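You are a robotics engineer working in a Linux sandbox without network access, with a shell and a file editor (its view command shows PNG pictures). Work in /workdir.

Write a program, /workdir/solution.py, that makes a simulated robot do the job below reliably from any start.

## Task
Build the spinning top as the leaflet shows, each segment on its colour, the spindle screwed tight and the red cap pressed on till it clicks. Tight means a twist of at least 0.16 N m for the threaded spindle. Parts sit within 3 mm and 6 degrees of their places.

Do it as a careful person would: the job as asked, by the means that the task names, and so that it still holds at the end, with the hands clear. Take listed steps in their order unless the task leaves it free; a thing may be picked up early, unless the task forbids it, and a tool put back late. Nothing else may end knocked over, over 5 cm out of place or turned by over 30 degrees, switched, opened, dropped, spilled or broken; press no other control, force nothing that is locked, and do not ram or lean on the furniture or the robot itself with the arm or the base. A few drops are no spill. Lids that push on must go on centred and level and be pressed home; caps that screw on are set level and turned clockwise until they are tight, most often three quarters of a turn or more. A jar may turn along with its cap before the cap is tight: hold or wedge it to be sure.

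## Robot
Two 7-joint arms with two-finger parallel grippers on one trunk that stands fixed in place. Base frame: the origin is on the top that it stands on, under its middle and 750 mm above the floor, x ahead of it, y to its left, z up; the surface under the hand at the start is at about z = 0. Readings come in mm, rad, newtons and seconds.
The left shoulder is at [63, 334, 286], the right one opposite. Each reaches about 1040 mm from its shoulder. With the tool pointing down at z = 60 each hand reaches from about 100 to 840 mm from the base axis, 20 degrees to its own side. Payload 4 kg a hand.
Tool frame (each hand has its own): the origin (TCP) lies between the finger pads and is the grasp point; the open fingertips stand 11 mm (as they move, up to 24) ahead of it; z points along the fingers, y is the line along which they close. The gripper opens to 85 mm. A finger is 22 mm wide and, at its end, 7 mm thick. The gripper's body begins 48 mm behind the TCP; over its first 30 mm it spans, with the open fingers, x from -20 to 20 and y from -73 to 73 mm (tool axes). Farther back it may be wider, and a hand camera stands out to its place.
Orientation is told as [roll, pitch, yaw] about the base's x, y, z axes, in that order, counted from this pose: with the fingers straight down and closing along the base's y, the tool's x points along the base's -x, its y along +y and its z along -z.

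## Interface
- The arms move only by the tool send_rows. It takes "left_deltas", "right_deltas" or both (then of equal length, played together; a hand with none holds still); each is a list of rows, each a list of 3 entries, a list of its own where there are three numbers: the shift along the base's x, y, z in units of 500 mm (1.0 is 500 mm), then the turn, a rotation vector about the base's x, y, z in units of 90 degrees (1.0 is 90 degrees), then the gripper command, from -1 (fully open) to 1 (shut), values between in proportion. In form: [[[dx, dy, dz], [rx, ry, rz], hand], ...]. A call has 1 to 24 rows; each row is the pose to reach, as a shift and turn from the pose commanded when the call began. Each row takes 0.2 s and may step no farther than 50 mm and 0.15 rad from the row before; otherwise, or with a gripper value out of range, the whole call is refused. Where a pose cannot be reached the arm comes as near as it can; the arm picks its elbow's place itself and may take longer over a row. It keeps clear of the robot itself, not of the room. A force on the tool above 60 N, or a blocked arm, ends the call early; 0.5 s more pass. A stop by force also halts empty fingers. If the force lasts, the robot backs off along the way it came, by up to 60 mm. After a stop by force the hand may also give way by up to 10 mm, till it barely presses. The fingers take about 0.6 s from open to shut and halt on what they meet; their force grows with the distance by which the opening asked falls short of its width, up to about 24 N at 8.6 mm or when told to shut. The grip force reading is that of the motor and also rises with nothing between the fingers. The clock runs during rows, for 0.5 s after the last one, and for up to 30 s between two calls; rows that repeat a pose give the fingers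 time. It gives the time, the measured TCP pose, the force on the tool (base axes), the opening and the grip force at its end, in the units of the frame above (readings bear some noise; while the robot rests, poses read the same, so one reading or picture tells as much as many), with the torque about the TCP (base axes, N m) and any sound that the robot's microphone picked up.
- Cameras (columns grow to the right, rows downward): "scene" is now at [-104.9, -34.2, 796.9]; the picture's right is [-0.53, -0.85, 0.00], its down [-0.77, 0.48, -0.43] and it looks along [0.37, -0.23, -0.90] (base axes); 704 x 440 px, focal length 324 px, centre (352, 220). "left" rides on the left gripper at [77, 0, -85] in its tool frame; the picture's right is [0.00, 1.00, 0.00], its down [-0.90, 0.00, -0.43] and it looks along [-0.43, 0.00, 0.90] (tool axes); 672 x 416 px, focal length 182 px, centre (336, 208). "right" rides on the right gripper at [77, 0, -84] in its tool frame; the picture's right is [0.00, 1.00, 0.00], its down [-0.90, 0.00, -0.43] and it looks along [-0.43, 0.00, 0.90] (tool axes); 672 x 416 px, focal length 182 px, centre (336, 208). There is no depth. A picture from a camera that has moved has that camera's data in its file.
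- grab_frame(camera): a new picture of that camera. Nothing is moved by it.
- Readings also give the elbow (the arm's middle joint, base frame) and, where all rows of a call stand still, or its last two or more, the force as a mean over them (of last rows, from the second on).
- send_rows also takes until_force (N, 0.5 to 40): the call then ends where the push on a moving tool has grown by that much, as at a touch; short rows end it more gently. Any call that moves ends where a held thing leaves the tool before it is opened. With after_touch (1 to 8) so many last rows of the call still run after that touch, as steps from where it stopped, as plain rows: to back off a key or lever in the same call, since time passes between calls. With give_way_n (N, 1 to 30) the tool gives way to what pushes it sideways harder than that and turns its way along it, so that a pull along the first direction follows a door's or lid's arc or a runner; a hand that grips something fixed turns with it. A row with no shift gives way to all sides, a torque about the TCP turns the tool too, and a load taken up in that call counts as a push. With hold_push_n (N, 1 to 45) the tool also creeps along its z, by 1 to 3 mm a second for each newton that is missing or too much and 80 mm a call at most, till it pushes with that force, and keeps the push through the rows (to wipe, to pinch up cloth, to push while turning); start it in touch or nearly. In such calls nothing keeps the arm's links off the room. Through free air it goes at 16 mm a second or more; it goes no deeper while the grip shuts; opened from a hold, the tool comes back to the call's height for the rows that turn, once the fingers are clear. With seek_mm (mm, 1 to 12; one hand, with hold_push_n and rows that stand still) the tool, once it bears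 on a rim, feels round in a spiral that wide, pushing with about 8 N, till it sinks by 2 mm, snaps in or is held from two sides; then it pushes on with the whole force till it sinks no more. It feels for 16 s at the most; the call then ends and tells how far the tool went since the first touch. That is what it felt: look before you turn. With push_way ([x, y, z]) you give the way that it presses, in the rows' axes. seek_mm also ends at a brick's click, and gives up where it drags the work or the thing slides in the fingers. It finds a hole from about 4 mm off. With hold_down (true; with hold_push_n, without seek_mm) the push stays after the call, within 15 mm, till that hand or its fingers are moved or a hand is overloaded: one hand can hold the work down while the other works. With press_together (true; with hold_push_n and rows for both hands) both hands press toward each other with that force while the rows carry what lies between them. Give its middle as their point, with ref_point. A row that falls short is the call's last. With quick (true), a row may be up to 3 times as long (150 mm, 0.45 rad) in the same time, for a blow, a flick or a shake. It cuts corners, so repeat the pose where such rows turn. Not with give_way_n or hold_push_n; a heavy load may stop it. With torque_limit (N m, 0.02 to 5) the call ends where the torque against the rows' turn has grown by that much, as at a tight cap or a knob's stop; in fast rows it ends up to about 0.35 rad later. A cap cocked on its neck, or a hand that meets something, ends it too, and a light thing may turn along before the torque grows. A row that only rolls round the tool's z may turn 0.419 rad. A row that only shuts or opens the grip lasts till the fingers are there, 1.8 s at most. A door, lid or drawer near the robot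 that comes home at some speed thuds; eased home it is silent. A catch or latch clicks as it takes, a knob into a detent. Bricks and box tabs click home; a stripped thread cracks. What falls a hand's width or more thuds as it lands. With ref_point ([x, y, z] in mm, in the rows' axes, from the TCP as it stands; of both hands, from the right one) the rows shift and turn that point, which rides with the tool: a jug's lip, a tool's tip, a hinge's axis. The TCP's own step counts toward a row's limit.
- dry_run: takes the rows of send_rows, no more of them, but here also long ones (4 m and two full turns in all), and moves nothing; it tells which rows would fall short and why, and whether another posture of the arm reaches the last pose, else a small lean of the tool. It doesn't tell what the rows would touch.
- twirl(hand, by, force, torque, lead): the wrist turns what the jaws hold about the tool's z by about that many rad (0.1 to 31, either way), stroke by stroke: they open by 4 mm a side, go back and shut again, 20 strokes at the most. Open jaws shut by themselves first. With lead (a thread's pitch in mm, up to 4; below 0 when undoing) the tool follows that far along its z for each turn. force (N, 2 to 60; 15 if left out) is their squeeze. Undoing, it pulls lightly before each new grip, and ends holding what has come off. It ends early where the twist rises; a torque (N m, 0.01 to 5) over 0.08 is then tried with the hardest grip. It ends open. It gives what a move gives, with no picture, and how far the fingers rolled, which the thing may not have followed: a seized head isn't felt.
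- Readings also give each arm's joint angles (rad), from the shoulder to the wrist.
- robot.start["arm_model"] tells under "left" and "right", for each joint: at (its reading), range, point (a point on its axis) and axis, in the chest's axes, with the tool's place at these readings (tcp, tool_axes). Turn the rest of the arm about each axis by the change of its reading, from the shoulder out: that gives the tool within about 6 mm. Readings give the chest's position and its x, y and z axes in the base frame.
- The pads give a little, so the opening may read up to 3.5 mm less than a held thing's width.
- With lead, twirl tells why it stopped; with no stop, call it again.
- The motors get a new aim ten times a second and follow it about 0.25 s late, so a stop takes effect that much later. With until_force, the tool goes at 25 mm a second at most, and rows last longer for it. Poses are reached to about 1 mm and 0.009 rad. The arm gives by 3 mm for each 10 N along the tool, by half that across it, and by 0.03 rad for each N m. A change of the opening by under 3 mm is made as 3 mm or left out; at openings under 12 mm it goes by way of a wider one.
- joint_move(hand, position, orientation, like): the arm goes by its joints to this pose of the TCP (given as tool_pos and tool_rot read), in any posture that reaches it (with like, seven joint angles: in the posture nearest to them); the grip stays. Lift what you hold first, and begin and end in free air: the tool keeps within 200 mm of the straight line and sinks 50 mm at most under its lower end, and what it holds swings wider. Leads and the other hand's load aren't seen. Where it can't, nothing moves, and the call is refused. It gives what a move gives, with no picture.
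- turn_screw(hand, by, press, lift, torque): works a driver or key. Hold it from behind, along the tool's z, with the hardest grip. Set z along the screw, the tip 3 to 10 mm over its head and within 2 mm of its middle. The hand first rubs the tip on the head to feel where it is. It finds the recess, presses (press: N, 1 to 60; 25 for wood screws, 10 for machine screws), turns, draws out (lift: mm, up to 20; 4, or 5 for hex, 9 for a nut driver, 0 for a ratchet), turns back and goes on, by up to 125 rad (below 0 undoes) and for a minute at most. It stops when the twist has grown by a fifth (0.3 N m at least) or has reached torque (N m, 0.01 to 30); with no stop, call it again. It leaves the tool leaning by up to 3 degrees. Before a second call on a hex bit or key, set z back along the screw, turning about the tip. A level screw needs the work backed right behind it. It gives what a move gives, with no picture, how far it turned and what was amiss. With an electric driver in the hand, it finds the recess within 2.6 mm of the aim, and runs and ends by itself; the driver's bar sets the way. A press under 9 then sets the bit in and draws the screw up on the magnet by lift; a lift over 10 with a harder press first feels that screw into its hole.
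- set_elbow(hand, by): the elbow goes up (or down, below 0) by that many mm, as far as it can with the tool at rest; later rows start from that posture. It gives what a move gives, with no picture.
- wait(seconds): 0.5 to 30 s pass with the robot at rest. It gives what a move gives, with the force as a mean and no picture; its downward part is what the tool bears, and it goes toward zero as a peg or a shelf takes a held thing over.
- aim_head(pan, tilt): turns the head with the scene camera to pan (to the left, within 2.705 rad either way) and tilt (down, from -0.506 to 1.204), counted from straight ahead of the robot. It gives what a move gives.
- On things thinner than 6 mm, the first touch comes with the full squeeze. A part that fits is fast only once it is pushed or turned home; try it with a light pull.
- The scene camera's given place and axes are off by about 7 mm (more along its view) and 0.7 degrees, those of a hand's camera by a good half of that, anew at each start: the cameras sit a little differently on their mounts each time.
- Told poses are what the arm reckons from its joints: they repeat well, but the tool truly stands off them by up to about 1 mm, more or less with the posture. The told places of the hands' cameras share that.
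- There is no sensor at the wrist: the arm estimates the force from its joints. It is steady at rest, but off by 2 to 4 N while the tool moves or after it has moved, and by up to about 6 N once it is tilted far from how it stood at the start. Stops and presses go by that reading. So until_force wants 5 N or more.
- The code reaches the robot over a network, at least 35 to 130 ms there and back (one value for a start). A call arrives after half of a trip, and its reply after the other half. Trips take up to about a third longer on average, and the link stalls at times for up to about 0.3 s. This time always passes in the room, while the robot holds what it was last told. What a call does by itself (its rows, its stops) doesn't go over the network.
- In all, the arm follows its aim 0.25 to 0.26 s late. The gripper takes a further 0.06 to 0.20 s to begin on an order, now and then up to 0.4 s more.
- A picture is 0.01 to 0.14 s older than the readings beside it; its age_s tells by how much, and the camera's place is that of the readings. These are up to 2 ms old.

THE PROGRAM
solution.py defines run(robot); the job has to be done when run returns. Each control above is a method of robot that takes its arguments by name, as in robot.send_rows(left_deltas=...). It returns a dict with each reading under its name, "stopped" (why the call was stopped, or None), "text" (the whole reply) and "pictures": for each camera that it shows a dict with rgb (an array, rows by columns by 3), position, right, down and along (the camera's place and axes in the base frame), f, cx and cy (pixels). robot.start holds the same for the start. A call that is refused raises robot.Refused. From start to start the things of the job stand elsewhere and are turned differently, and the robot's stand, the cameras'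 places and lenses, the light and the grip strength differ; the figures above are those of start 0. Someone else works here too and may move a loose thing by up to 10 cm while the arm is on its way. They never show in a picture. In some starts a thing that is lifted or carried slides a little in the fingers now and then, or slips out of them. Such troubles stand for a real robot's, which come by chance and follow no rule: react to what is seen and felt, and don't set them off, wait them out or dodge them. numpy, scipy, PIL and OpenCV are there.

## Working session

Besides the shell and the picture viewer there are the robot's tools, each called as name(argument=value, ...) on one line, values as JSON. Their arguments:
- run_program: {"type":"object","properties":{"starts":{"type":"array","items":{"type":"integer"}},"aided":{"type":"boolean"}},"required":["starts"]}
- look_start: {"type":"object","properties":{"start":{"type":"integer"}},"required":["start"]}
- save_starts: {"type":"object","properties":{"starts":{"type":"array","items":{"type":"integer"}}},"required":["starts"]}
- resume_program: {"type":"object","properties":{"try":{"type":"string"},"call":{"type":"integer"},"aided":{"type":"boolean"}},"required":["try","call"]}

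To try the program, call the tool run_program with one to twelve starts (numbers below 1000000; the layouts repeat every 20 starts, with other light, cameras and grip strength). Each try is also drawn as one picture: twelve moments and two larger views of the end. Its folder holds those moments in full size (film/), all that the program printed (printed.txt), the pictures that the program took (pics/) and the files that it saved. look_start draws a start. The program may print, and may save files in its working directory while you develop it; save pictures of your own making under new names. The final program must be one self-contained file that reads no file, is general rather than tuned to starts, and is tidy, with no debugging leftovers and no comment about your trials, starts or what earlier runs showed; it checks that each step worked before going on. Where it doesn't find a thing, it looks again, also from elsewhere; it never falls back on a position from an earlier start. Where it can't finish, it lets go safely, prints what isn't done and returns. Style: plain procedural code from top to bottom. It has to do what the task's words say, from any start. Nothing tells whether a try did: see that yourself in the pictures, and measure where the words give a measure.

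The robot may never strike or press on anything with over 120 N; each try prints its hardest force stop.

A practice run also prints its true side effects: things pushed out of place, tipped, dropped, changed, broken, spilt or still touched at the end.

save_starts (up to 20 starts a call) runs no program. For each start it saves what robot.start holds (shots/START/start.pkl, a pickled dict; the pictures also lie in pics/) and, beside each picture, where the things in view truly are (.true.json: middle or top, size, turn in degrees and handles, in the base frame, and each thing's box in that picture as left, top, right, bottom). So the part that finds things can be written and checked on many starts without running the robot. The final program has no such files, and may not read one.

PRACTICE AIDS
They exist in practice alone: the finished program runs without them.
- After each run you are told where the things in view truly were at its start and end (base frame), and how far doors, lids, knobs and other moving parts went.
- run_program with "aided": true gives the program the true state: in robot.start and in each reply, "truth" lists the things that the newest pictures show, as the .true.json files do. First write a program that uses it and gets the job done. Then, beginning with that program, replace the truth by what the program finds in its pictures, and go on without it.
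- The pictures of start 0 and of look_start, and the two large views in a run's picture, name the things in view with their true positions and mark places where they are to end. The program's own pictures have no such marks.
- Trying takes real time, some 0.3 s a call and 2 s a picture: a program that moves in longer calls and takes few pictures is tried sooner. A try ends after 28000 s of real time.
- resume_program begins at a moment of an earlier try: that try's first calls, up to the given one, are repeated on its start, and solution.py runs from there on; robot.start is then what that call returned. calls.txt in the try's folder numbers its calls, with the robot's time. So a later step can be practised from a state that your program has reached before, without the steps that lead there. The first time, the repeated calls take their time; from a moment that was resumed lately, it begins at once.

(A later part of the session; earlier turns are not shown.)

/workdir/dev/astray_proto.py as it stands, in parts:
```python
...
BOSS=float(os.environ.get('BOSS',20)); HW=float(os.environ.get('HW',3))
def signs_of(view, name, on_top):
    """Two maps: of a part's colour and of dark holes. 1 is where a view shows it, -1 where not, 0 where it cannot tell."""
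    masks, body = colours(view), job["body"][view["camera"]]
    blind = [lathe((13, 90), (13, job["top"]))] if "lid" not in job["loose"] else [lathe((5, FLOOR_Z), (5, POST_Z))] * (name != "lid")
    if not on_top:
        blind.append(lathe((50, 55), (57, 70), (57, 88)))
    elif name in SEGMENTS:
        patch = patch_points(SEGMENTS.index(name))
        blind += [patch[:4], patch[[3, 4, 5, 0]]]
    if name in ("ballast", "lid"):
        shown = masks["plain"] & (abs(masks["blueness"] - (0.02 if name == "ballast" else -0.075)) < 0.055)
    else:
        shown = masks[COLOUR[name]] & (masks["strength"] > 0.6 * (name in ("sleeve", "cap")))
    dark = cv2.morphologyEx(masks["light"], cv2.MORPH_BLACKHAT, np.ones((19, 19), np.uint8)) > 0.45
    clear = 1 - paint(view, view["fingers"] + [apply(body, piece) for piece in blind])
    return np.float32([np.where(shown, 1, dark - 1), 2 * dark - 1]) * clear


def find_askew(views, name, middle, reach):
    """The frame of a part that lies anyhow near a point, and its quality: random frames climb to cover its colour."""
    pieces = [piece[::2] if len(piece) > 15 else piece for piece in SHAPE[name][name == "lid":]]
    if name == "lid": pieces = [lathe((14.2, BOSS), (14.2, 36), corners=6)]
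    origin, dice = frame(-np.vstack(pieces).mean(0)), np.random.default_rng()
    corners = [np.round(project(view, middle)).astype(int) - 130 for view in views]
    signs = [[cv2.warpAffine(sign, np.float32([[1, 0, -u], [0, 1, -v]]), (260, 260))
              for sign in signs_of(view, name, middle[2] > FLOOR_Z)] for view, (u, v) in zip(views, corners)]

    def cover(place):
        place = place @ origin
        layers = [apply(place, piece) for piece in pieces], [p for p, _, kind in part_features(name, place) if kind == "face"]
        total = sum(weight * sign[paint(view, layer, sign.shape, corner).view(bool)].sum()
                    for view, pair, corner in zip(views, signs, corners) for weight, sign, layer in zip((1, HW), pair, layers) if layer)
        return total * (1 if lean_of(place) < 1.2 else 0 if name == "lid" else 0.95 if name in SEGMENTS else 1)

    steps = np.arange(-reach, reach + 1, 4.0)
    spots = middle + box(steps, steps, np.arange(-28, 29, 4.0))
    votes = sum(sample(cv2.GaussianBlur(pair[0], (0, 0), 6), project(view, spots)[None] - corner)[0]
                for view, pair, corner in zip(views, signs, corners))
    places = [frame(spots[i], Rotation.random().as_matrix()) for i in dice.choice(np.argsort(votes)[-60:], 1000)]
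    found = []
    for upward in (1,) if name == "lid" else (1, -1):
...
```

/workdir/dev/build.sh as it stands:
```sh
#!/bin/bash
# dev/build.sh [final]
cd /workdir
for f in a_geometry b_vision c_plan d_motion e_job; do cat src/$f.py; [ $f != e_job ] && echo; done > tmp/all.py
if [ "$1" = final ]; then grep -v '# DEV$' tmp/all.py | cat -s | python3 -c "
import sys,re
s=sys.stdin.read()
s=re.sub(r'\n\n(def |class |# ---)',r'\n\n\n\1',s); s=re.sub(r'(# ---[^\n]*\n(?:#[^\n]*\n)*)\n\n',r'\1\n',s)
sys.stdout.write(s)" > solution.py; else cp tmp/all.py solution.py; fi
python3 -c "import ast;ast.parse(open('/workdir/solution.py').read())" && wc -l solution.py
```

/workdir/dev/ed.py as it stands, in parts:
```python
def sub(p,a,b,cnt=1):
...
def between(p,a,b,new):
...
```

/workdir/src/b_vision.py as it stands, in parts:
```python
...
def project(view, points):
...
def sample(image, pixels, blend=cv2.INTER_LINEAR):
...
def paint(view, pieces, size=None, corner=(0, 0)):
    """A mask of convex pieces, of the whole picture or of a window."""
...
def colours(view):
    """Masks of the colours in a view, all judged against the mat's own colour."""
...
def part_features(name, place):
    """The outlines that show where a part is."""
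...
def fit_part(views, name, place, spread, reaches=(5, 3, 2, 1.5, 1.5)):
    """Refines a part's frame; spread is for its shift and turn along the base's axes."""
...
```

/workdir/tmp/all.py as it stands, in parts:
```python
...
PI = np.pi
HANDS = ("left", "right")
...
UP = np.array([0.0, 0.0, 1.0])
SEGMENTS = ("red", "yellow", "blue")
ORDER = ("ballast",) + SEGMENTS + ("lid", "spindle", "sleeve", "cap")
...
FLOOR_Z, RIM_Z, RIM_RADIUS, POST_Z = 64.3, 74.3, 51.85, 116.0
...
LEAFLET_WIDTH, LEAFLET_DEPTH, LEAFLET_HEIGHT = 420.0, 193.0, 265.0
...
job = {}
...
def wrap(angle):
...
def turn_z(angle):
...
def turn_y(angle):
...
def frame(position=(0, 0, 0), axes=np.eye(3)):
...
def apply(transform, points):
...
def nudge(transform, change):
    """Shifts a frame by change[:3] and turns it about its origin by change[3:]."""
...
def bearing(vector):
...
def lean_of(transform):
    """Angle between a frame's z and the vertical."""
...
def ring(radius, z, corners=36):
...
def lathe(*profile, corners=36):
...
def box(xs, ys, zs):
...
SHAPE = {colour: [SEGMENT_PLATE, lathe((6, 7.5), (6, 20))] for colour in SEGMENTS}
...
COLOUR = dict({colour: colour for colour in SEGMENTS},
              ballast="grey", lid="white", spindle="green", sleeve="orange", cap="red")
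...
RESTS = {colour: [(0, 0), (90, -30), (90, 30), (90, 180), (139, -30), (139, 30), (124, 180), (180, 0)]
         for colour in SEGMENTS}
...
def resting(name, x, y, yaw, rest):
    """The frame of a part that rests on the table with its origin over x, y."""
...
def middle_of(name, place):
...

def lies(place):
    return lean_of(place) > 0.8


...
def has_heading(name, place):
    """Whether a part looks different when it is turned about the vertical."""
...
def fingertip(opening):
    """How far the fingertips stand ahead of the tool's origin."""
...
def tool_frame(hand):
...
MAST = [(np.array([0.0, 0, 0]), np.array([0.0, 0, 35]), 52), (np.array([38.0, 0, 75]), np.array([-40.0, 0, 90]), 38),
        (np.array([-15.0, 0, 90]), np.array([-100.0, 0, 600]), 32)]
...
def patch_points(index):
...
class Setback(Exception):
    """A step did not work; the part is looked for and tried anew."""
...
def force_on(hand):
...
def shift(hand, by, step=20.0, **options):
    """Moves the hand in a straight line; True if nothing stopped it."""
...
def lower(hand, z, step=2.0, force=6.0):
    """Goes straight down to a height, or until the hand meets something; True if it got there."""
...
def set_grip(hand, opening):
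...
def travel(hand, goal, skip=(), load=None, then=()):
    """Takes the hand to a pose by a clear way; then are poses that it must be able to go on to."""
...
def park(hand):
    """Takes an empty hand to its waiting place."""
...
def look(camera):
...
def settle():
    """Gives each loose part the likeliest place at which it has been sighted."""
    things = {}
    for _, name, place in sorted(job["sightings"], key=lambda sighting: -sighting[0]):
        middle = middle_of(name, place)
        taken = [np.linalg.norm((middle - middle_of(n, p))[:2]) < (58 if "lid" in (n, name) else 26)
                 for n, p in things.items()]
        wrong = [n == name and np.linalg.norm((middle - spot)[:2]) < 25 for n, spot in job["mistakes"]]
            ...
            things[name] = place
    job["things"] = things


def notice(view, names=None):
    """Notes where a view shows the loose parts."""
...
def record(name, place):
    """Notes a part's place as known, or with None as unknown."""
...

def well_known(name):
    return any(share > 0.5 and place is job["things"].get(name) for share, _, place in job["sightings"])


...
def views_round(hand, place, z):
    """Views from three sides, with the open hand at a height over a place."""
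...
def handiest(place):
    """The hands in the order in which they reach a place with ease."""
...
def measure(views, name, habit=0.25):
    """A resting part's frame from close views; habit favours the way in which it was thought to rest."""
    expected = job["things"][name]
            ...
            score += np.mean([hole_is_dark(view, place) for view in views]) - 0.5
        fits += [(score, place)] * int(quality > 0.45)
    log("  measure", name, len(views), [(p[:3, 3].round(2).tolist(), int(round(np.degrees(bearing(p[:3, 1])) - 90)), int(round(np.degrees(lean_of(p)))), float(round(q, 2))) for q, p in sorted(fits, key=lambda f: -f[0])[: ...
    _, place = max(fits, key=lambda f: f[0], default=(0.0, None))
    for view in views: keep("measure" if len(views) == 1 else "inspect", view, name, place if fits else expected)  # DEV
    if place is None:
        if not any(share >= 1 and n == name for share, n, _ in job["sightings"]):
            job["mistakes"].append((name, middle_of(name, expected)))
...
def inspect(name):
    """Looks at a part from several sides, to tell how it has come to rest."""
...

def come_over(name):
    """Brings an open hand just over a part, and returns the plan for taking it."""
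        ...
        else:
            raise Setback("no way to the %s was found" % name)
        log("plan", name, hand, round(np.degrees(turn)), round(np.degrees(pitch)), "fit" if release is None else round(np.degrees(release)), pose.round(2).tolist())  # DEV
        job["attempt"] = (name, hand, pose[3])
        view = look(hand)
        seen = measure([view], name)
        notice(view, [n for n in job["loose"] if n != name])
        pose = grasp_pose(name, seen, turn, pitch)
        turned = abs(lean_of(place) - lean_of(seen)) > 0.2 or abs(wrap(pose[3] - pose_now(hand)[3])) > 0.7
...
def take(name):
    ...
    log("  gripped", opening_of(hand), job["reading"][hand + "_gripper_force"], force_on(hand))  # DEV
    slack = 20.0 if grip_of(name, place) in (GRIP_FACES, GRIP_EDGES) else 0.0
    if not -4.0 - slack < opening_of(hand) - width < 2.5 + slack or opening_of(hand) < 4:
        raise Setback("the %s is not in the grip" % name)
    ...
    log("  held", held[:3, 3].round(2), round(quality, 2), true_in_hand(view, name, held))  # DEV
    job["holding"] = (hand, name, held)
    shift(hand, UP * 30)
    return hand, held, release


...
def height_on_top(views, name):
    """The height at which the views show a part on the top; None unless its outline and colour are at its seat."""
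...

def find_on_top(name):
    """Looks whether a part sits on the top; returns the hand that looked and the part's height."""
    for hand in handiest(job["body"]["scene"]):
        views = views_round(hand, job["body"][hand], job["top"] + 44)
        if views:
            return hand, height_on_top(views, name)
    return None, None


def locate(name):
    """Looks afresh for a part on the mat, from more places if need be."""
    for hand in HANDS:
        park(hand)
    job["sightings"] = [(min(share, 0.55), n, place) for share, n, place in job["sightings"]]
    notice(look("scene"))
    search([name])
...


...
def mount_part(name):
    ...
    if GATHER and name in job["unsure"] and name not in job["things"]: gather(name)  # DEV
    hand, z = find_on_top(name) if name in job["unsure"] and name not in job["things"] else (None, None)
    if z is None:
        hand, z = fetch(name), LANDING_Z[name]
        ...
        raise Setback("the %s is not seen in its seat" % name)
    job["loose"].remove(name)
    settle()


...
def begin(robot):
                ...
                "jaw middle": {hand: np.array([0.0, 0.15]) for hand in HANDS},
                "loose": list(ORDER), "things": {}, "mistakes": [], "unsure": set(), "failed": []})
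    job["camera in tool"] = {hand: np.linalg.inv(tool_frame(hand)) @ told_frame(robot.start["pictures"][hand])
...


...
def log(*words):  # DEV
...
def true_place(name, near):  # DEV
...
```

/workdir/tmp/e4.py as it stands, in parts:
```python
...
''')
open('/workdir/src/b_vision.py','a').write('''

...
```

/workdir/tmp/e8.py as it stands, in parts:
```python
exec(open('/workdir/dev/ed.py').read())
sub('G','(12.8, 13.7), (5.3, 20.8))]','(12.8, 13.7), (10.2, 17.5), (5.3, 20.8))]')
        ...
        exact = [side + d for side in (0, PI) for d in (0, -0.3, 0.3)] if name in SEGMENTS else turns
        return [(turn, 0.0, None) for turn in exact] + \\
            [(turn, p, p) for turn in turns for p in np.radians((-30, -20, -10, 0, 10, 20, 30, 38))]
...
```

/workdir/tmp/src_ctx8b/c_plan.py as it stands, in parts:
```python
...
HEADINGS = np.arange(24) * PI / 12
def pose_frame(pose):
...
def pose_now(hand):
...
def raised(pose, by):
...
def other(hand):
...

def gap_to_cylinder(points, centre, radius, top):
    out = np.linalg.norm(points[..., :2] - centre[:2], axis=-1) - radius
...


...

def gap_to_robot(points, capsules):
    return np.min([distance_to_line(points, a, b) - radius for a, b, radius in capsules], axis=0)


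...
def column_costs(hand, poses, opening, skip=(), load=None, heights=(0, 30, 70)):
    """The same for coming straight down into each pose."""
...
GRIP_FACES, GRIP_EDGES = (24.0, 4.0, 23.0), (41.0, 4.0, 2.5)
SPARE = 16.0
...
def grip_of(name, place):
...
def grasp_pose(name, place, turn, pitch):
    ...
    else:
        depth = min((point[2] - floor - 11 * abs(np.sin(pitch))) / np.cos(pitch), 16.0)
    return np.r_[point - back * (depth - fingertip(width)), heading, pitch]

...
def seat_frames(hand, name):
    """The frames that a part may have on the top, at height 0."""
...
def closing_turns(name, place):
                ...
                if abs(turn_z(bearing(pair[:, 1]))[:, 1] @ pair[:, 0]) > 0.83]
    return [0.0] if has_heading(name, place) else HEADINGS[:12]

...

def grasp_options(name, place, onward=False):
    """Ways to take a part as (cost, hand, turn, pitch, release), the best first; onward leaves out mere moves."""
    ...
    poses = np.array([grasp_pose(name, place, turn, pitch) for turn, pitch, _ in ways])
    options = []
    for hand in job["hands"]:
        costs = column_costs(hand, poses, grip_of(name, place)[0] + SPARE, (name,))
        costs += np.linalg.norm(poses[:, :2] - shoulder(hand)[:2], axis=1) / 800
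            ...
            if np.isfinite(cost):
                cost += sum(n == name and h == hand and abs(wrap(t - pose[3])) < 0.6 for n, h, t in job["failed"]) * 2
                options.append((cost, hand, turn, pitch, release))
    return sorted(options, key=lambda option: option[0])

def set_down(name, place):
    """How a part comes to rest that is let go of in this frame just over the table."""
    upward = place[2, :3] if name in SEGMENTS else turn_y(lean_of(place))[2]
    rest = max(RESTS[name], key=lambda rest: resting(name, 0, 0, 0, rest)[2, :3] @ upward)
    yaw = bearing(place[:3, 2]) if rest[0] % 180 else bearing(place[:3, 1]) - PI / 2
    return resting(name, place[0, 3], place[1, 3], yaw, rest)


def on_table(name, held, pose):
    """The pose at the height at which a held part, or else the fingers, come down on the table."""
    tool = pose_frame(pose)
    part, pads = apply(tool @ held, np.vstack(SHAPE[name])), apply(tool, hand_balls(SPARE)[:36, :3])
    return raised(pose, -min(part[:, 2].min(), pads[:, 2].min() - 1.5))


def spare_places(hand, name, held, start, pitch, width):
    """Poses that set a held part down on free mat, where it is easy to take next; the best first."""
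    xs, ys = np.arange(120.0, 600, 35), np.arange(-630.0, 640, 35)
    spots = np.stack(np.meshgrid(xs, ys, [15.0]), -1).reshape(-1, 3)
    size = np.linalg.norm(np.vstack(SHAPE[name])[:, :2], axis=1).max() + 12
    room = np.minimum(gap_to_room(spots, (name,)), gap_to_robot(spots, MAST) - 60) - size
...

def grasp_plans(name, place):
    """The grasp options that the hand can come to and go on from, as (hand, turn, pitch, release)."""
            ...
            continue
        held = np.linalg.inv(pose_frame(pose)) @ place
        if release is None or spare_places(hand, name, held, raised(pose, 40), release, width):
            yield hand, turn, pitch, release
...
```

View /workdir/tmp/a.png

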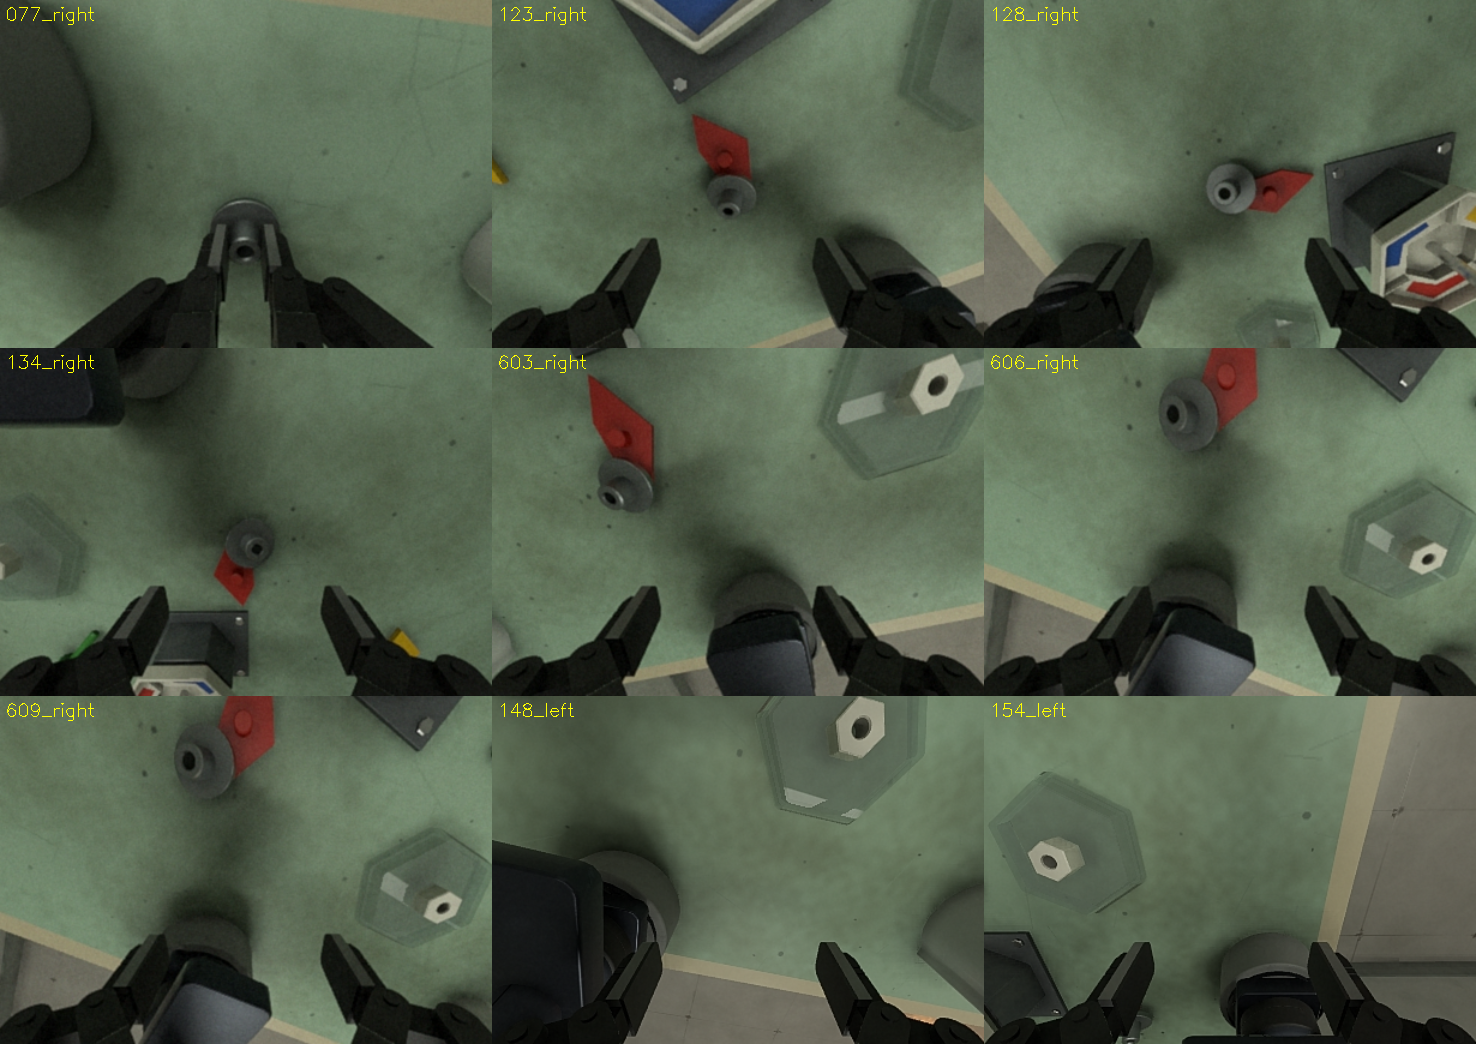

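```bash
cd /workdir; grep -H STRAY runs/*/printed.txt | cut -c1-260; cat dev/astray.py; cat dev/lib.py; cat dev/ed.py; for r in runs/*; do if grep -q "Not done" $r/printed.txt 2>/dev/null; then echo $r $(grep -c Setback $r/printed.txt) $(grep "Not done" $r/printed.txt | cut -c1-40); fi; done | tail -50
```

```text
runs/028_start0/printed.txt:STRAY blue [{'name': 'colour segment', 'centre': [289.0, -144.0, 84.0], 'size': [38.0, 82.0, 20.0], 'yaw': 150.0, 'tilt': 0, 'foot_top_z': [74.0, 94.0]}]
runs/028_start1/printed.txt:STRAY ballast [{'name': 'ballast weight', 'centre': [276.0, -46.0, 72.0], 'size': [44.0, 44.0, 26.0], 'yaw': -98.0, 'tilt': 142, 'foot_top_z': [46.0, 99.0]}]
runs/028_start10/printed.txt:STRAY cap [{'name': 'end cap', 'centre': [183.0, 26.0, 100.0], 'size': [26.0, 26.0, 21.0], 'yaw': -129.0, 'tilt': 180, 'foot_top_z': [90.0, 111.0]}]
runs/028_start2/printed.txt:STRAY ballast [{'name': 'ballast weight', 'centre': [294.0, 31.0, 80.0], 'size': [44.0, 44.0, 26.0], 'yaw': 116.0, 'tilt': 22, 'foot_top_z': [57.0, 103.0]}]
runs/028_start4/printed.txt:STRAY ballast [{'name': 'ballast weight', 'centre': [259.0, 119.0, 71.0], 'size': [44.0, 44.0, 26.0], 'yaw': -163.0, 'tilt': 147, 'foot_top_z': [46.0, 95.0]}]
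runs/028_start6/printed.txt:STRAY lid [{'name': 'dome lid', 'centre': [307.0, 32.0, 89.0], 'size': [114.0, 99.0, 36.0], 'yaw': -20.0, 'tilt': 48, 'foot_top_z': [22.0, 156.0]}]
runs/028_start7/printed.txt:STRAY yellow [{'name': 'colour segment', 'centre': [286.0, 42.0, 84.0], 'size': [38.0, 82.0, 20.0], 'yaw': 30.0, 'tilt': 0, 'foot_top_z': [74.0, 94.0]}]
exec(open('/workdir/dev/lib.py').read())
import re
if 'find_askew' not in globals(): exec(open('/workdir/dev/astray_proto.py').read())
ims=[]
# astray.py run-glob regex [max groups per run]
for r in sorted(glob.glob('runs/%s'%sys.argv[1])):
  fs=[f for f in sorted(glob.glob(r+'/k*.pkl'),key=lambda f:int(f.split('/k')[1].split('_')[0])) if re.search(sys.argv[2],f)]
  groups=[]
  for f in fs:
    k=int(f.split('/k')[1].split('_')[0]); tag=f.split('_',2)[2]
    if groups and groups[-1][1]==tag and groups[-1][2]==k-1 and len(groups[-1][0])<3: groups[-1][0].append(f); groups[-1][2]=k
    else: groups.append([[f],tag,k])
  for g,tag,k in [g for g in groups if len(g[0])>1][-int(sys.argv[3]) if len(sys.argv)>3 else 0:]:
    views=[]
    for f in g:
        v,n,p,b=pickle.load(open(f,'rb')); v['rgb']=v['rgb'].astype(np.float32); views.append(v)
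    job.update(b); job['loose']=list(ORDER[ORDER.index(n):]); t0=time.time()
    if 'inspect' in tag: score,place=find_askew(views,n,np.r_[middle_of(n,p)[:2],28],36)
    else: score,place=find_askew(views,n,b['body'][v['camera']][:3,3]+UP*98,60)
    pts=np.vstack(SHAPE[n]); c=apply(place,(pts.min(0)+pts.max(0))/2)
    t=min([t for t in b['truth'] if ('segment' if n in SEGMENTS else n) in t['name']],key=lambda t:np.linalg.norm(t['centre']-c),default={'centre':0*c,'tilt':-1})
    print(r[5:],tag[:-4],'%.2f'%score,'err',(c-t['centre']).round(1),'tilt %.0f/%d'%(np.degrees(lean_of(place)),t['tilt']),job.get('astray log')[:4],'%.1fs'%(time.time()-t0),flush=True)
    ims+=[draw(v,part_features(n,place),c,60,230) for v in views]
sheet(ims[:48],'tmp/a.png',6)
import sys,json,pickle,time,glob
exec(''.join(open(f'/workdir/src/{n}.py').read() for n in('a_geometry','b_vision','c_plan','d_motion','e_job')))
np.set_printoptions(precision=2,suppress=True,linewidth=200)
from PIL import Image
def draw(view,feats,P,half=40,out=400):
    u,v=project(view,P); s=out/(2*half)
    M=np.array([[s,0,out/2-s*u],[0,s,out/2-s*v]])
    im=np.clip(cv2.warpAffine(view['rgb'],M,(out,out),flags=cv2.INTER_CUBIC)*1.3,0,255).astype(np.uint8)
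    for a,b,share,spots,normals,w,kind in edge_samples(view,feats):
        for p in spots: cv2.circle(im,(int(round(p[0]*s+M[0,2])),int(round(p[1]*s+M[1,2]))),1,(255,0,255),-1)
    return im
def sheet(ims,path,cols=4):
    ims=list(ims)
    while len(ims)%cols: ims.append(np.zeros_like(ims[0]))
    Image.fromarray(np.vstack([np.hstack(ims[i:i+cols]) for i in range(0,len(ims),cols)])).save(path)
def pic_view(path,mount=np.zeros(6)):
    j=json.load(open(path.replace('.png','.json'))); rgb=np.array(Image.open(path).convert('RGB')).astype(np.float32)
    told=frame(j['position'],np.stack([j[k] for k in('right','down','along')],1))
    cam=path.split('_')[-1][:-4]
    return mounted({'rgb':rgb,'told':told,'f':j['f'],'camera':cam,'centre':np.array([j['cx'],j['cy']])-.5,'arms':[],'fingers':[]},np.array(mount,float))

def offline(s):
    d=pickle.load(open(f'/workdir/shots/{s}/start.pkl','rb')); job.clear()
    job.update({'reading':d,'arm model':d['arm_model'],'mount':{c:np.zeros(6) for c in('scene','left','right')},'body':{},'top':116})
    job['camera in tool']={h:np.linalg.inv(tool_frame(h))@told_frame(d['pictures'][h]) for h in HANDS}
    return d
def sub(p,a,b,cnt=1):
    p='/workdir/src/'+{'G':'a_geometry','V':'b_vision','P':'c_plan','M':'d_motion','J':'e_job'}[p]+'.py'
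    s=open(p).read()
    assert a in s,(p,a)
    open(p,'w').write(s.replace(a,b,cnt))
def between(p,a,b,new):
    p='/workdir/src/'+{'G':'a_geometry','V':'b_vision','P':'c_plan','M':'d_motion','J':'e_job'}[p]+'.py'
    s=open(p).read(); i=s.index(a); j=s.index(b,i) if b else len(s)
    open(p,'w').write(s[:i]+new+s[j:])
runs/019_start13 12 Not done: red, yellow, blue, lid, spindl
runs/020_start2 8 Not done: ballast, red, yellow, blue, li
runs/027_start37 13 Not done: lid, spindle, sleeve, cap
runs/028_start11 13 Not done: cap
runs/028_start3 12 Not done: ballast, red, yellow, blue, li
runs/028_start9 12 Not done: red, yellow, blue, lid, spindl
runs/032_start100 12 Not done: ballast, red, yellow, blue, li
runs/034_start309 12 Not done: ballast, red, yellow, blue, li
```

```bash
cd /workdir; cp tmp/b_vision_plain.py src/b_vision.py; cat > tmp/e1.py <<'EOF'
exec(open('/workdir/dev/ed.py').read())
# ---- geometry
sub('G','''def lies(place):''','''def set_down(name, place):
    """How a part comes to rest that is let go of in this frame just over the table."""
    upward = place[2, :3] if name in SEGMENTS else turn_y(lean_of(place))[2]
    rest = max(RESTS[name], key=lambda rest: resting(name, 0, 0, 0, rest)[2, :3] @ upward)
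    yaw = bearing(place[:3, 2]) if rest[0] % 180 else bearing(place[:3, 1]) - PI / 2
    return resting(name, place[0, 3], place[1, 3], yaw, rest)


def askew(name, place):
    """Whether a part lies on or against something, and so otherwise than on the bare table."""
    rest = set_down(name, place)
    return place[2, 3] - rest[2, 3] > 3.5 or abs(lean_of(place) - lean_of(rest)) > 0.15


def up_high(name, place):
    """Whether a part lies as high as the top."""
    return place is not None and middle_of(name, place)[2] > 55


def lies(place):''')
between('P','def set_down(name, place):','def on_table(','')
# ---- vision
open('/workdir/src/b_vision.py','a').write('''

def signs_of(view, name, on_top):
    """Maps of a part's colour and of dark holes: 1 where a view shows it, -1 where not, 0 where it cannot tell."""
    masks, blind = colours(view), []
    if "lid" not in job["loose"]:
        blind.append(lathe((13, 90), (13, job["top"])))
    elif name != "lid":
        blind.append(lathe((5, FLOOR_Z), (5, POST_Z)))
    if not on_top:
        blind.append(lathe((50, 55), (57, 70), (57, 88)))
    elif name in SEGMENTS:
        patch = patch_points(SEGMENTS.index(name))
        blind += [patch[:4], patch[[3, 4, 5, 0]]]
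    if name in ("ballast", "lid"):
        shown = masks["plain"] & (abs(masks["blueness"] - (0.02 if name == "ballast" else -0.075)) < 0.055)
    else:
        shown = masks[COLOUR[name]] & (masks["strength"] > 0.6 * (name in ("sleeve", "cap")))
    dark = cv2.morphologyEx(masks["light"], cv2.MORPH_BLACKHAT, np.ones((19, 19), np.uint8)) > 0.45
    clear = 1 - paint(view, view["fingers"] + [apply(job["body"][view["camera"]], piece) for piece in blind])
    return np.float32([np.where(shown, 1, dark - 1), 2 * dark - 1]) * clear


def find_anyhow(views, name, middle, reach):
    """The frame of a part that lies in any way near a point, or None: random frames climb to cover its colour."""
    pieces = [lathe((14.2, 20), (14.2, 36), corners=6)] if name == "lid" else SHAPE[name]
    pieces = [piece[::2] if len(piece) > 15 else piece for piece in pieces]
    origin, dice = frame(-np.vstack(pieces).mean(0)), np.random.default_rng(job["dice"].integers(1000))
    corners = [np.round(project(view, middle)).astype(int) - 130 for view in views]
    signs = [[cv2.warpAffine(sign, np.float32([[1, 0, -u], [0, 1, -v]]), (260, 260))
              for sign in signs_of(view, name, middle[2] > FLOOR_Z)] for view, (u, v) in zip(views, corners)]

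    def cover(centred):
        place, total = centred @ origin, 0.0
        solids = [apply(place, piece) for piece in pieces]
        holes = [points for points, _, kind in part_features(name, place) if kind == "face"]
        for view, (colour, dark), corner in zip(views, signs, corners):
            total += colour[paint(view, solids, colour.shape, corner).view(bool)].sum()
            total += 3 * dark[paint(view, holes, dark.shape, corner).view(bool)].sum()
        return total * (1 if lean_of(place) < 1.2 else 0 if name == "lid" else 0.95 if name in SEGMENTS else 1)

    steps = np.arange(-reach, reach + 1, 4.0)
    spots = middle + box(steps, steps, np.arange(-28, 29, 4.0))
    votes = sum(sample(cv2.GaussianBlur(colour, (0, 0), 6), project(view, spots)[None] - corner)[0]
                for view, (colour, _), corner in zip(views, signs, corners))
    starts = [frame(spots[i], Rotation.from_quat(dice.normal(size=4)).as_matrix())
              for i in dice.choice(np.argsort(votes)[-60:], 1000)]
    found = []
    for upward in (1,) if name == "lid" else (1, -1):
        ranked = [(cover(start), start) for start in starts if upward * start[2, 2] > 0]
        for count, step in ((24, 1.0), (12, 0.6), (6, 0.3), (4, 0.15)):
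            ranked = sorted(ranked, key=lambda r: -r[0])[:count]
            for i in list(range(count)) * 60:
                moved = nudge(ranked[i][1], step * dice.normal(size=6) * (3, 3, 4, 0.25, 0.25, 0.25))
                ranked[i] = max(ranked[i], (cover(moved), moved), key=lambda r: r[0])
        found += [(total, centred @ origin) for total, centred in ranked]
    area = sum(paint(view, [apply(found[0][1], piece) for piece in pieces]).sum() for view in views) + 1
    fits = [fit_part(views, name, place, (1.5, 1.5, 1.5, 0.08, 0.08, 0.08), (3, 2, 1.5, 1.5)) for _, place in found]
    scores = [total / area + quality for (total, _), (_, quality) in zip(found, fits)]
    job["astray log"] = sorted([(round(float(s), 2), round(float(q), 2), round(np.degrees(lean_of(p)))) for s, (p, q) in zip(scores, fits)], reverse=True)[::2]  # DEV
    job["astray place"] = fits[np.argmax(scores)][0]; log("  anyhow", name, job["astray log"], middle_of(name, job["astray place"]), true_place(name, middle_of(name, job["astray place"])))  # DEV
    return fits[np.argmax(scores)][0] if max(scores) > 1.0 else None
''')
sub('V','''np.random.default_rng(job["dice"].integers(1000))''','''np.random.default_rng(len(job["failed"]))''')
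# ---- planning
between('P','def gap_to_cylinder(','def gap_to_robot(','''def gap_to_column(out, over):
    """Distance from a column, of points that lie so far out from its side and so far over its top."""
    return np.hypot(np.maximum(out, 0), np.maximum(over, 0)) + np.minimum(np.maximum(out, over), 0)


def gap_to_cylinder(points, centre, radius, top):
    return gap_to_column(np.linalg.norm(points[..., :2] - centre[:2], axis=-1) - radius, points[..., 2] - top)


def footprint(name, place):
    """Upright cylinders (centre, radius, top) that hold a part."""
    if name in SEGMENTS and lean_of(place) < 0.1:
        return [(apply(place, (0, y, 0)), r, place[2, 3] + top)
                for y, r, top in ((-26, 16, 8), (0, 24, 8), (26, 16, 8), (0, 6, 21))]
    if name == "spindle" and 1.7 < lean_of(place) < 1.8:
        return [(apply(place, (0, 0, z)), r, top) for z, r, top in ((7, 16, 28), (30, 12, 16), (54, 12, 12))]
    pieces = [apply(place, piece) for piece in SHAPE[name]]
    return [(p.mean(0), np.linalg.norm((p - p.mean(0))[:, :2], axis=1).max(), p[:, 2].max()) for p in pieces]


def gaps_to_top(points, margin):
    """Distances of points from the stand and from what is built of the top, with a margin or closely."""
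    body = job["body"]["scene"]
    local, z = (points - body[:3, 3]) @ body[:3, :3], points[..., 2]
    plate = abs(local[..., :2]).max(-1) - 60
    if margin:
        return [np.maximum(plate, z - 13), gap_to_cylinder(points, body[:3, 3], 58, 88),
                gap_to_cylinder(points, body[:3, 3], 15, job["top"])]
    rim = (local @ turn_z(PI / 6) @ ring(1, 0, 6).T).max(-1) - RIM_RADIUS * np.cos(PI / 6)
    cylinders = [(body[:3, 3], 5, POST_Z)] + [c for name, place in job["built"].items() for c in footprint(name, place)]
    return [np.maximum(plate, z - 9), gap_to_column(rim - 3, z - FLOOR_Z), gap_to_column(abs(rim) - 3, z - RIM_Z)] + \\
        [gap_to_cylinder(points, *cylinder) for cylinder in cylinders]


def gap_to_room(points, skip=()):
    """Distance of points from the walls, the leaflet, the top on its stand and the loose parts.

    skip may name parts, the "body", or the "margin" that is kept round it.
    """
    _, front, right, left = job["mat"]
    gaps = [front - 20 - points[..., 0], left - 20 - points[..., 1],
            np.maximum(points[..., 1] - right, points[..., 2] - 220)]
    x, y, yaw = job["leaflet"]
    local = (points - (x, y, 0)) @ turn_z(yaw)
    slope = np.arctan2(LEAFLET_HEIGHT, LEAFLET_DEPTH)
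    face = local[..., 2] * np.cos(slope) - (local[..., 0] + LEAFLET_DEPTH / 2) * np.sin(slope)
    gaps.append(np.max([face, abs(local[..., 1]) - LEAFLET_WIDTH / 2, local[..., 2] - LEAFLET_HEIGHT,
                        -local[..., 0] - LEAFLET_DEPTH / 2], axis=0) - 10)
    cylinders = [c for name, place in job["things"].items() if name not in skip for c in footprint(name, place)]
    gaps += [gap_to_cylinder(points, centre, radius + 4, top) for centre, radius, top in cylinders]
    if "body" not in skip:
        gaps += gaps_to_top(points, "margin" not in skip)
    return np.min(gaps, axis=0)


''')
sub('P','''        depth = min((point[2] - floor - 11 * abs(np.sin(pitch))) / np.cos(pitch), 16.0)
''','''        depth = min((point[2] - floor - 11 * abs(np.sin(pitch))) / np.cos(pitch), 6.0 if askew(name, place) else 16.0)
''')
sub('P','''    return [0.0] if has_heading(name, place) else HEADINGS[:12]''','''    return [0.0] if abs(place[2, 2]) < 0.95 else HEADINGS[:12]''')
sub('P','''        return [(turn, 0.0, None) for turn in exact] + \\''','''        return [(turn, 0.0, None) for turn in exact if not askew(name, place)] + \\''')
sub('P','''def grasp_options(name, place, onward=False):''','''def failures(name, hand, heading):
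    """How often a hand has failed at a part with about this heading."""
    return sum(n == name and h == hand and abs(wrap(t - heading)) < 0.6 for n, h, t in job["failed"])


def grasp_options(name, place, onward=False):''')
sub('P','''    options = []
    for hand in job["hands"]:
        costs = column_costs(hand, poses, grip_of(name, place)[0] + SPARE, (name,))''','''    options, skip = [], (name, "margin") if askew(name, place) else (name,)
    for hand in job["hands"]:
        costs = column_costs(hand, poses, grip_of(name, place)[0] + SPARE, skip)''')
sub('P','''                cost += sum(n == name and h == hand and abs(wrap(t - pose[3])) < 0.6 for n, h, t in job["failed"]) * 2
                options.append((cost, hand, turn, pitch, release))''','''                options.append((cost + 2 * failures(name, hand, pose[3]), hand, turn, pitch, release))''')
sub('P','''def grasp_plans(name, place):''','''def lift_off(name, place):
    """The shift that takes a gripped part clear of the top and its stand."""
    spoke = (middle_of(name, place) - job["body"]["scene"][:3, 3]) * (1, 1, 0)
    if up_high(name, place):
        return UP * round(job["top"] + 10 - apply(place, np.vstack(SHAPE[name]))[:, 2].min())
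    return UP * 30 + spoke * (20 / np.linalg.norm(spoke) if np.linalg.norm(spoke) < 100 else 0)


def grasp_plans(name, place):''')
sub('P','''        held = np.linalg.inv(pose_frame(pose)) @ place
        if release is None or spare_places(hand, name, held, raised(pose, 40), release, width):''','''        held, lifted = np.linalg.inv(pose_frame(pose)) @ place, pose + np.r_[lift_off(name, place), 0, 0]
        if release is None or spare_places(hand, name, held, lifted, release, width):''')
open('/workdir/src/c_plan.py','a').write('''

def push_plans(name, place):
    """Ways to push a part to freer mat with the shut fingers, as (cost, hand, first pose, shift), the best first."""
    points, middle, skip = apply(place, np.vstack(SHAPE[name])), middle_of(name, place) * (1, 1, 0), (name, "margin")
    plans = []
    for way in HEADINGS:
        along = turn_z(way)[:, 0]
        track = points + np.array([0, 15, 35, 70])[:, None, None] * along
        room = np.minimum(gap_to_room(track + 9 * UP, skip), gap_to_robot(track, MAST) - 30).min(1)
        if room.min() < min(room[0], 0) - 4:
            continue
        tips = middle + along * (((points - middle) @ along).min() - 14)
        poses = np.array([np.r_[tips + UP * (z + 11 * abs(np.sin(pitch))), heading, pitch] for z in (3, 12)
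                          for heading in (way - PI / 2, way + PI / 2) for pitch in np.radians((0, -20, 20, -40, 40))])
        poses[:, :3] -= [fingertip(0) * pose_frame(pose)[:3, 2] for pose in poses]
        for hand in job["hands"]:
            costs = np.max([column_costs(hand, poses + np.r_[along * d, 0, 0], 0, skip) for d in (0, 25, 50, 77)], axis=0)
            costs += poses[:, 2] / 10 + poses[:, 4] ** 2 + 4 * np.clip(1 - room[-1] / 60, 0, 2)
            plans += [(cost + 2 * failures(name, hand, pose[3]), hand, pose, along * 77)
                      for cost, pose in zip(costs, poses) if np.isfinite(cost)]
    return sorted(plans, key=lambda plan: plan[0])
''')
# ---- job
sub('J','(58 if "lid" in (n, name) else 26)','(58 if "lid" in (n, name) else 20)')
sub('J','''def well_known(name):''','''def measured(name):
    return any(share >= 1 and n == name for share, n, _ in job["sightings"])


def doubt(name):
    """Notes that a part may lie anyhow; a place at which it was only sighted is taken for a mistake."""
    if not measured(name):
        job["mistakes"].append((name, middle_of(name, job["things"][name])))
    job["unsure"].add(name)
    record(name, None)


def well_known(name):''')
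sub('J','''    """A resting part's frame from close views; habit favours the way in which it was thought to rest."""''','''    """A part's frame on the mat from close views; habit favours the way in which it was thought to rest."""''')
sub('J','''        fits += [(score, place)] * int(quality > 0.45)''','''        fits += [(score, place, quality)] * int(quality > 0.45)''')
sub('J','''for q, p in sorted(fits, key=lambda f: -f[0])[:2]]''','''for q, p, _ in sorted(fits, key=lambda f: -f[0])[:2]]''')
sub('J','''    _, place = max(fits, key=lambda f: f[0], default=(0.0, None))
''','''    _, place, quality = max(fits, key=lambda f: f[0], default=(0.0, None, 0.0))
''')
between('J','''    if place is None:
        if not any(share >= 1''','''        for view in views:
            notice(view)
        raise''','''    free = find_anyhow(views, name, np.r_[middle_of(name, expected)[:2], 28], 36) if quality < 0.62 and views[1:] else None
    if free is not None and askew(name, free):
        record(name, free)
        return free
    if place is None and free is not None:
        place = set_down(name, free)
    if place is None:
        doubt(name)
''')
sub('J','''def come_over(name):''','''def push_clear(name):
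    """Pushes a part that cannot be gripped where it lies to freer mat."""
    place = job["things"][name]
    for _, hand, pose, by in push_plans(name, place)[:12]:
        park(other(hand))
        set_grip(hand, 0.0)
        if travel(hand, raised(pose, 70), then=[pose]):
            job["attempt"] = (name, hand, pose[3])
            log("  push", name, hand, pose, by)  # DEV
            if any(lower(hand, pose[2], 4.0, 8.0) for _ in range(2)):
                shift(hand, by, 4.0, until_force=10.0)
                log("  pushed", pose_now(hand) - pose, force_on(hand))  # DEV
                shift(hand, -0.1 * by)
                record(name, set_down(name, frame(tool_frame(hand)[:3, 3] - pose[:3]) @ place))
            return


def come_over(name):''')
sub('J','''        else:
            raise Setback("no way to the %s was found" % name)
''','''        else:
            if measured(name) and not up_high(name, place):
                push_clear(name)
            elif name in job["unsure"]:
                doubt(name)
            job["unsure"].add(name)
            raise Setback("no way to grip the %s was found" % name)
''')
sub('J','''        job["attempt"] = (name, hand, pose[3])
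        view = look(hand)
''','''        job["attempt"] = (name, hand, pose[3])
        if askew(name, place):
            return hand, turn, pitch, release
        view = look(hand)
''')
sub('J','''    slack = 20.0 if grip_of(name, place) in (GRIP_FACES, GRIP_EDGES) else 0.0
''','''    slack = 20.0 if grip_of(name, place) in (GRIP_FACES, GRIP_EDGES) else 7.0 * askew(name, place)
''')
sub('J','''    job["holding"] = (hand, name, held)
    shift(hand, UP * 30)
''','''    job["holding"] = (hand, name, held)
    shift(hand, lift_off(name, place))
''')
between('J','def find_on_top(name):','def locate(name):','''def find_on_top(name):
    """Looks whether a part is on the top; returns the hand that looked and, if it is in its seat, the part's height."""
    record(name, None)
    for hand in handiest(job["body"]["scene"]):
        views = views_round(hand, job["body"][hand], job["top"] + 44)
        if views:
            z = height_on_top(views, name)
            stray = find_anyhow(views, name, apply(job["body"][hand], UP * 98), 60) if z is None and views[1:] else None
            if up_high(name, stray):
                record(name, stray)
            return hand, z
    return None, None


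''')
sub('J','''    locate(name)
    for _ in range(6):
        if name in job["unsure"]:
            inspect(name)
''','''    if not up_high(name, job["things"].get(name)):
        locate(name)
    for _ in range(6):
        if name in job["unsure"] and not up_high(name, job["things"][name]):
            inspect(name)
''')
sub('J','''    hand, z = find_on_top(name) if name in job["unsure"] and name not in job["things"] else (None, None)
''','''    on_mat = name in job["things"] and not up_high(name, job["things"][name])
    hand, z = find_on_top(name) if name in job["unsure"] and not on_mat else (None, None)
''')
sub('J','''    job["loose"].remove(name)
''','''    job["loose"].remove(name)
    job["built"][name] = frame(UP * z) @ seat_frames("scene", name)[0]
''')
sub('J','''"loose": list(ORDER), "things": {},''','''"loose": list(ORDER), "built": {}, "things": {},''')
EOF
python3 tmp/e1.py && dev/build.sh && sed -i 's/find_askew/find_anyhow/g; s/score,place=find_anyhow(\(.*\))$/find_anyhow(\1)/' dev/astray.py && python3 - <<'EOF'
s=open('/workdir/dev/astray.py').read()
s=s.replace("if 'find_anyhow' not in globals(): exec(open('/workdir/dev/astray_proto.py').read())","log=lambda *a:None; job['failed']=[]")
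s=s.replace("    pts=np.vstack","    place=job['astray place']; score=job['astray log'][0][0]\n    pts=np.vstack")
open('/workdir/dev/astray.py','w').write(s)
EOF
python3 dev/astray.py '028_*' 'stray(left|right)44' 1
```

```text
2046 solution.py
028_start0 blue_strayright44 1.49 err [-0.9  0.3  0.3] tilt 6/0 [(1.49, 0.71, 6), (1.46, 0.68, 7), (1.43, 0.69, 175), (1.4, 0.69, 176)] 2.3s
028_start1 ballast_strayright44 1.14 err [-1.9 -1.6  1.2] tilt 145/142 [(1.14, 0.47, 145), (1.07, 0.4, 133), (1.01, 0.35, 19), (1.0, 0.35, 19)] 3.2s
028_start10 cap_strayright44 1.54 err [ 0.5 -0.5 -2.2] tilt 171/180 [(1.54, 0.77, 171), (1.5, 0.72, 170), (1.46, 0.68, 164), (1.43, 0.65, 165)] 2.3s
028_start2 ballast_strayright44 1.62 err [0.2 0.2 0.2] tilt 23/22 [(1.62, 0.72, 23), (1.62, 0.71, 22), (1.26, 0.47, 165), (1.22, 0.44, 167)] 3.4s
028_start4 ballast_strayright44 1.22 err [-0.3 -0.6  0.3] tilt 143/147 [(1.22, 0.63, 143), (1.16, 0.58, 138), (0.79, 0.32, 48), (0.76, 0.3, 54)] 2.8s
028_start6 lid_strayright44 1.24 err [-1.7  0.6  3.2] tilt 53/48 [(1.24, 0.61, 53), (1.21, 0.59, 54)] 1.4s
028_start7 yellow_strayright44 1.68 err [0.1 0.4 0.4] tilt 1/0 [(1.68, 0.84, 1), (1.63, 0.79, 6), (1.57, 0.76, 179), (1.54, 0.74, 177)] 2.1s
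```

resume_program(try="034_start309", call=73, aided=true)

```text
start 309: the program crashed; ended at 131 s after 0 calls; force stops 0; side effects: none; picture: runs/035_start309/film.png
truly, at the start (base frame, mm): ballast weight middle [65.0, 133.0, 13.0], turned 54.0 degrees; colour segment middle [164.0, 83.0, 10.0], turned -86.0 degrees; colour segment middle [305.0, 254.0, 10.0], turned 103.0 degrees; colour segment middle [486.0, 245.0, 10.0], turned -117.0 degrees; dome lid middle [164.0, -134.0, 18.0], turned -147.0 degrees; grip sleeve middle [361.0, -269.0, 19.0], turned -37.0 degrees; threaded spindle middle [291.0, -120.0, 10.0], turned 138.0 degrees; end cap middle [306.0, -256.0, 11.0], turned -91.0 degrees; spinning top body middle [293.0, 10.0, 62.0], turned -90.0 degrees; leaflet middle [566.0, -28.0, 133.0], turned -90.0 degrees
truly, at the end (base frame, mm): ballast weight middle [157.0, 76.0, 18.0], turned -66.0 degrees; colour segment middle [190.0, 58.0, 10.0], turned -84.0 degrees; colour segment middle [305.0, 254.0, 10.0], turned 103.0 degrees; colour segment middle [486.0, 245.0, 10.0], turned -117.0 degrees; dome lid middle [164.0, -134.0, 18.0], turned -147.0 degrees; grip sleeve middle [361.0, -269.0, 19.0], turned -37.0 degrees; threaded spindle middle [291.0, -120.0, 10.0], turned 138.0 degrees; end cap middle [306.0, -256.0, 11.0], turned -91.0 degrees; wafer cone middle [387.0, -732.0, 49.0], turned -90.0 degrees; wafer rim middle [277.0, -715.0, 9.0], turned -98.0 degrees; wafer cone middle [387.0, -800.0, 49.0], turned -90.0 degrees
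Traceback (most recent call last):
  File "solution.py", line 2033, in run
    begin(robot)
    ~~~~~^^^^^^^
  File "solution.py", line 1956, in begin
    job["camera in tool"] = {hand: np.linalg.inv(tool_frame(hand)) @ told_frame(robot.start["pictures"][hand])
                                                                                ~~~~~~~~~~~~~~~~~~~~~~~^^^^^^
KeyError: 'left'
```

```bash
cd /workdir; python3 - <<'EOF'
exec(open('/workdir/dev/ed.py').read())
sub('J','''    job["camera in tool"] = {hand''','''    if "arm_model" not in robot.start or not all(h in robot.start.get("pictures", {}) for h in HANDS): robot.start["pictures"] = {c: robot.grab_frame(camera=c)["pictures"][c] for c in HANDS + ("scene",)}  # DEV
    job["camera in tool"] = {hand''')
EOF
dev/build.sh
```

```text
2047 solution.py
```

resume_program(try="034_start309", call=73, aided=true)

```text
start 309: the program ran to its end; ended at 1138 s after 546 calls; force stops 0; side effects: none; picture: runs/036_start309/film.png
truly, at the start (base frame, mm): ballast weight middle [65.0, 133.0, 13.0], turned 54.0 degrees; colour segment middle [164.0, 83.0, 10.0], turned -86.0 degrees; colour segment middle [305.0, 254.0, 10.0], turned 103.0 degrees; colour segment middle [486.0, 245.0, 10.0], turned -117.0 degrees; dome lid middle [164.0, -134.0, 18.0], turned -147.0 degrees; grip sleeve middle [361.0, -269.0, 19.0], turned -37.0 degrees; threaded spindle middle [291.0, -120.0, 10.0], turned 138.0 degrees; end cap middle [306.0, -256.0, 11.0], turned -91.0 degrees; spinning top body middle [293.0, 10.0, 62.0], turned -90.0 degrees; leaflet middle [566.0, -28.0, 133.0], turned -90.0 degrees
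truly, at the end (base frame, mm): ballast weight middle [293.0, 11.0, 68.0], turned 3.0 degrees; colour segment middle [292.0, -19.0, 74.0], turned -92.0 degrees; colour segment middle [319.0, 25.0, 75.0], turned 29.0 degrees; colour segment middle [268.0, 25.0, 75.0], turned 148.0 degrees; dome lid middle [293.0, 10.0, 86.0], turned 28.0 degrees; grip sleeve middle [293.0, 10.0, 139.0], turned -77.0 degrees; threaded spindle middle [293.0, 10.0, 137.0], turned 62.0 degrees; end cap middle [293.0, 10.0, 172.0], turned 44.0 degrees; wafer cone middle [387.0, -732.0, 49.0], turned -90.0 degrees; wafer rim middle [277.0, -715.0, 9.0], turned -98.0 degrees; wafer cone middle [387.0, -800.0, 49.0], turned -90.0 degrees
Setback: the ballast is not where it was seen
Setback: the yellow slipped out of the fingers
The top is built.
```

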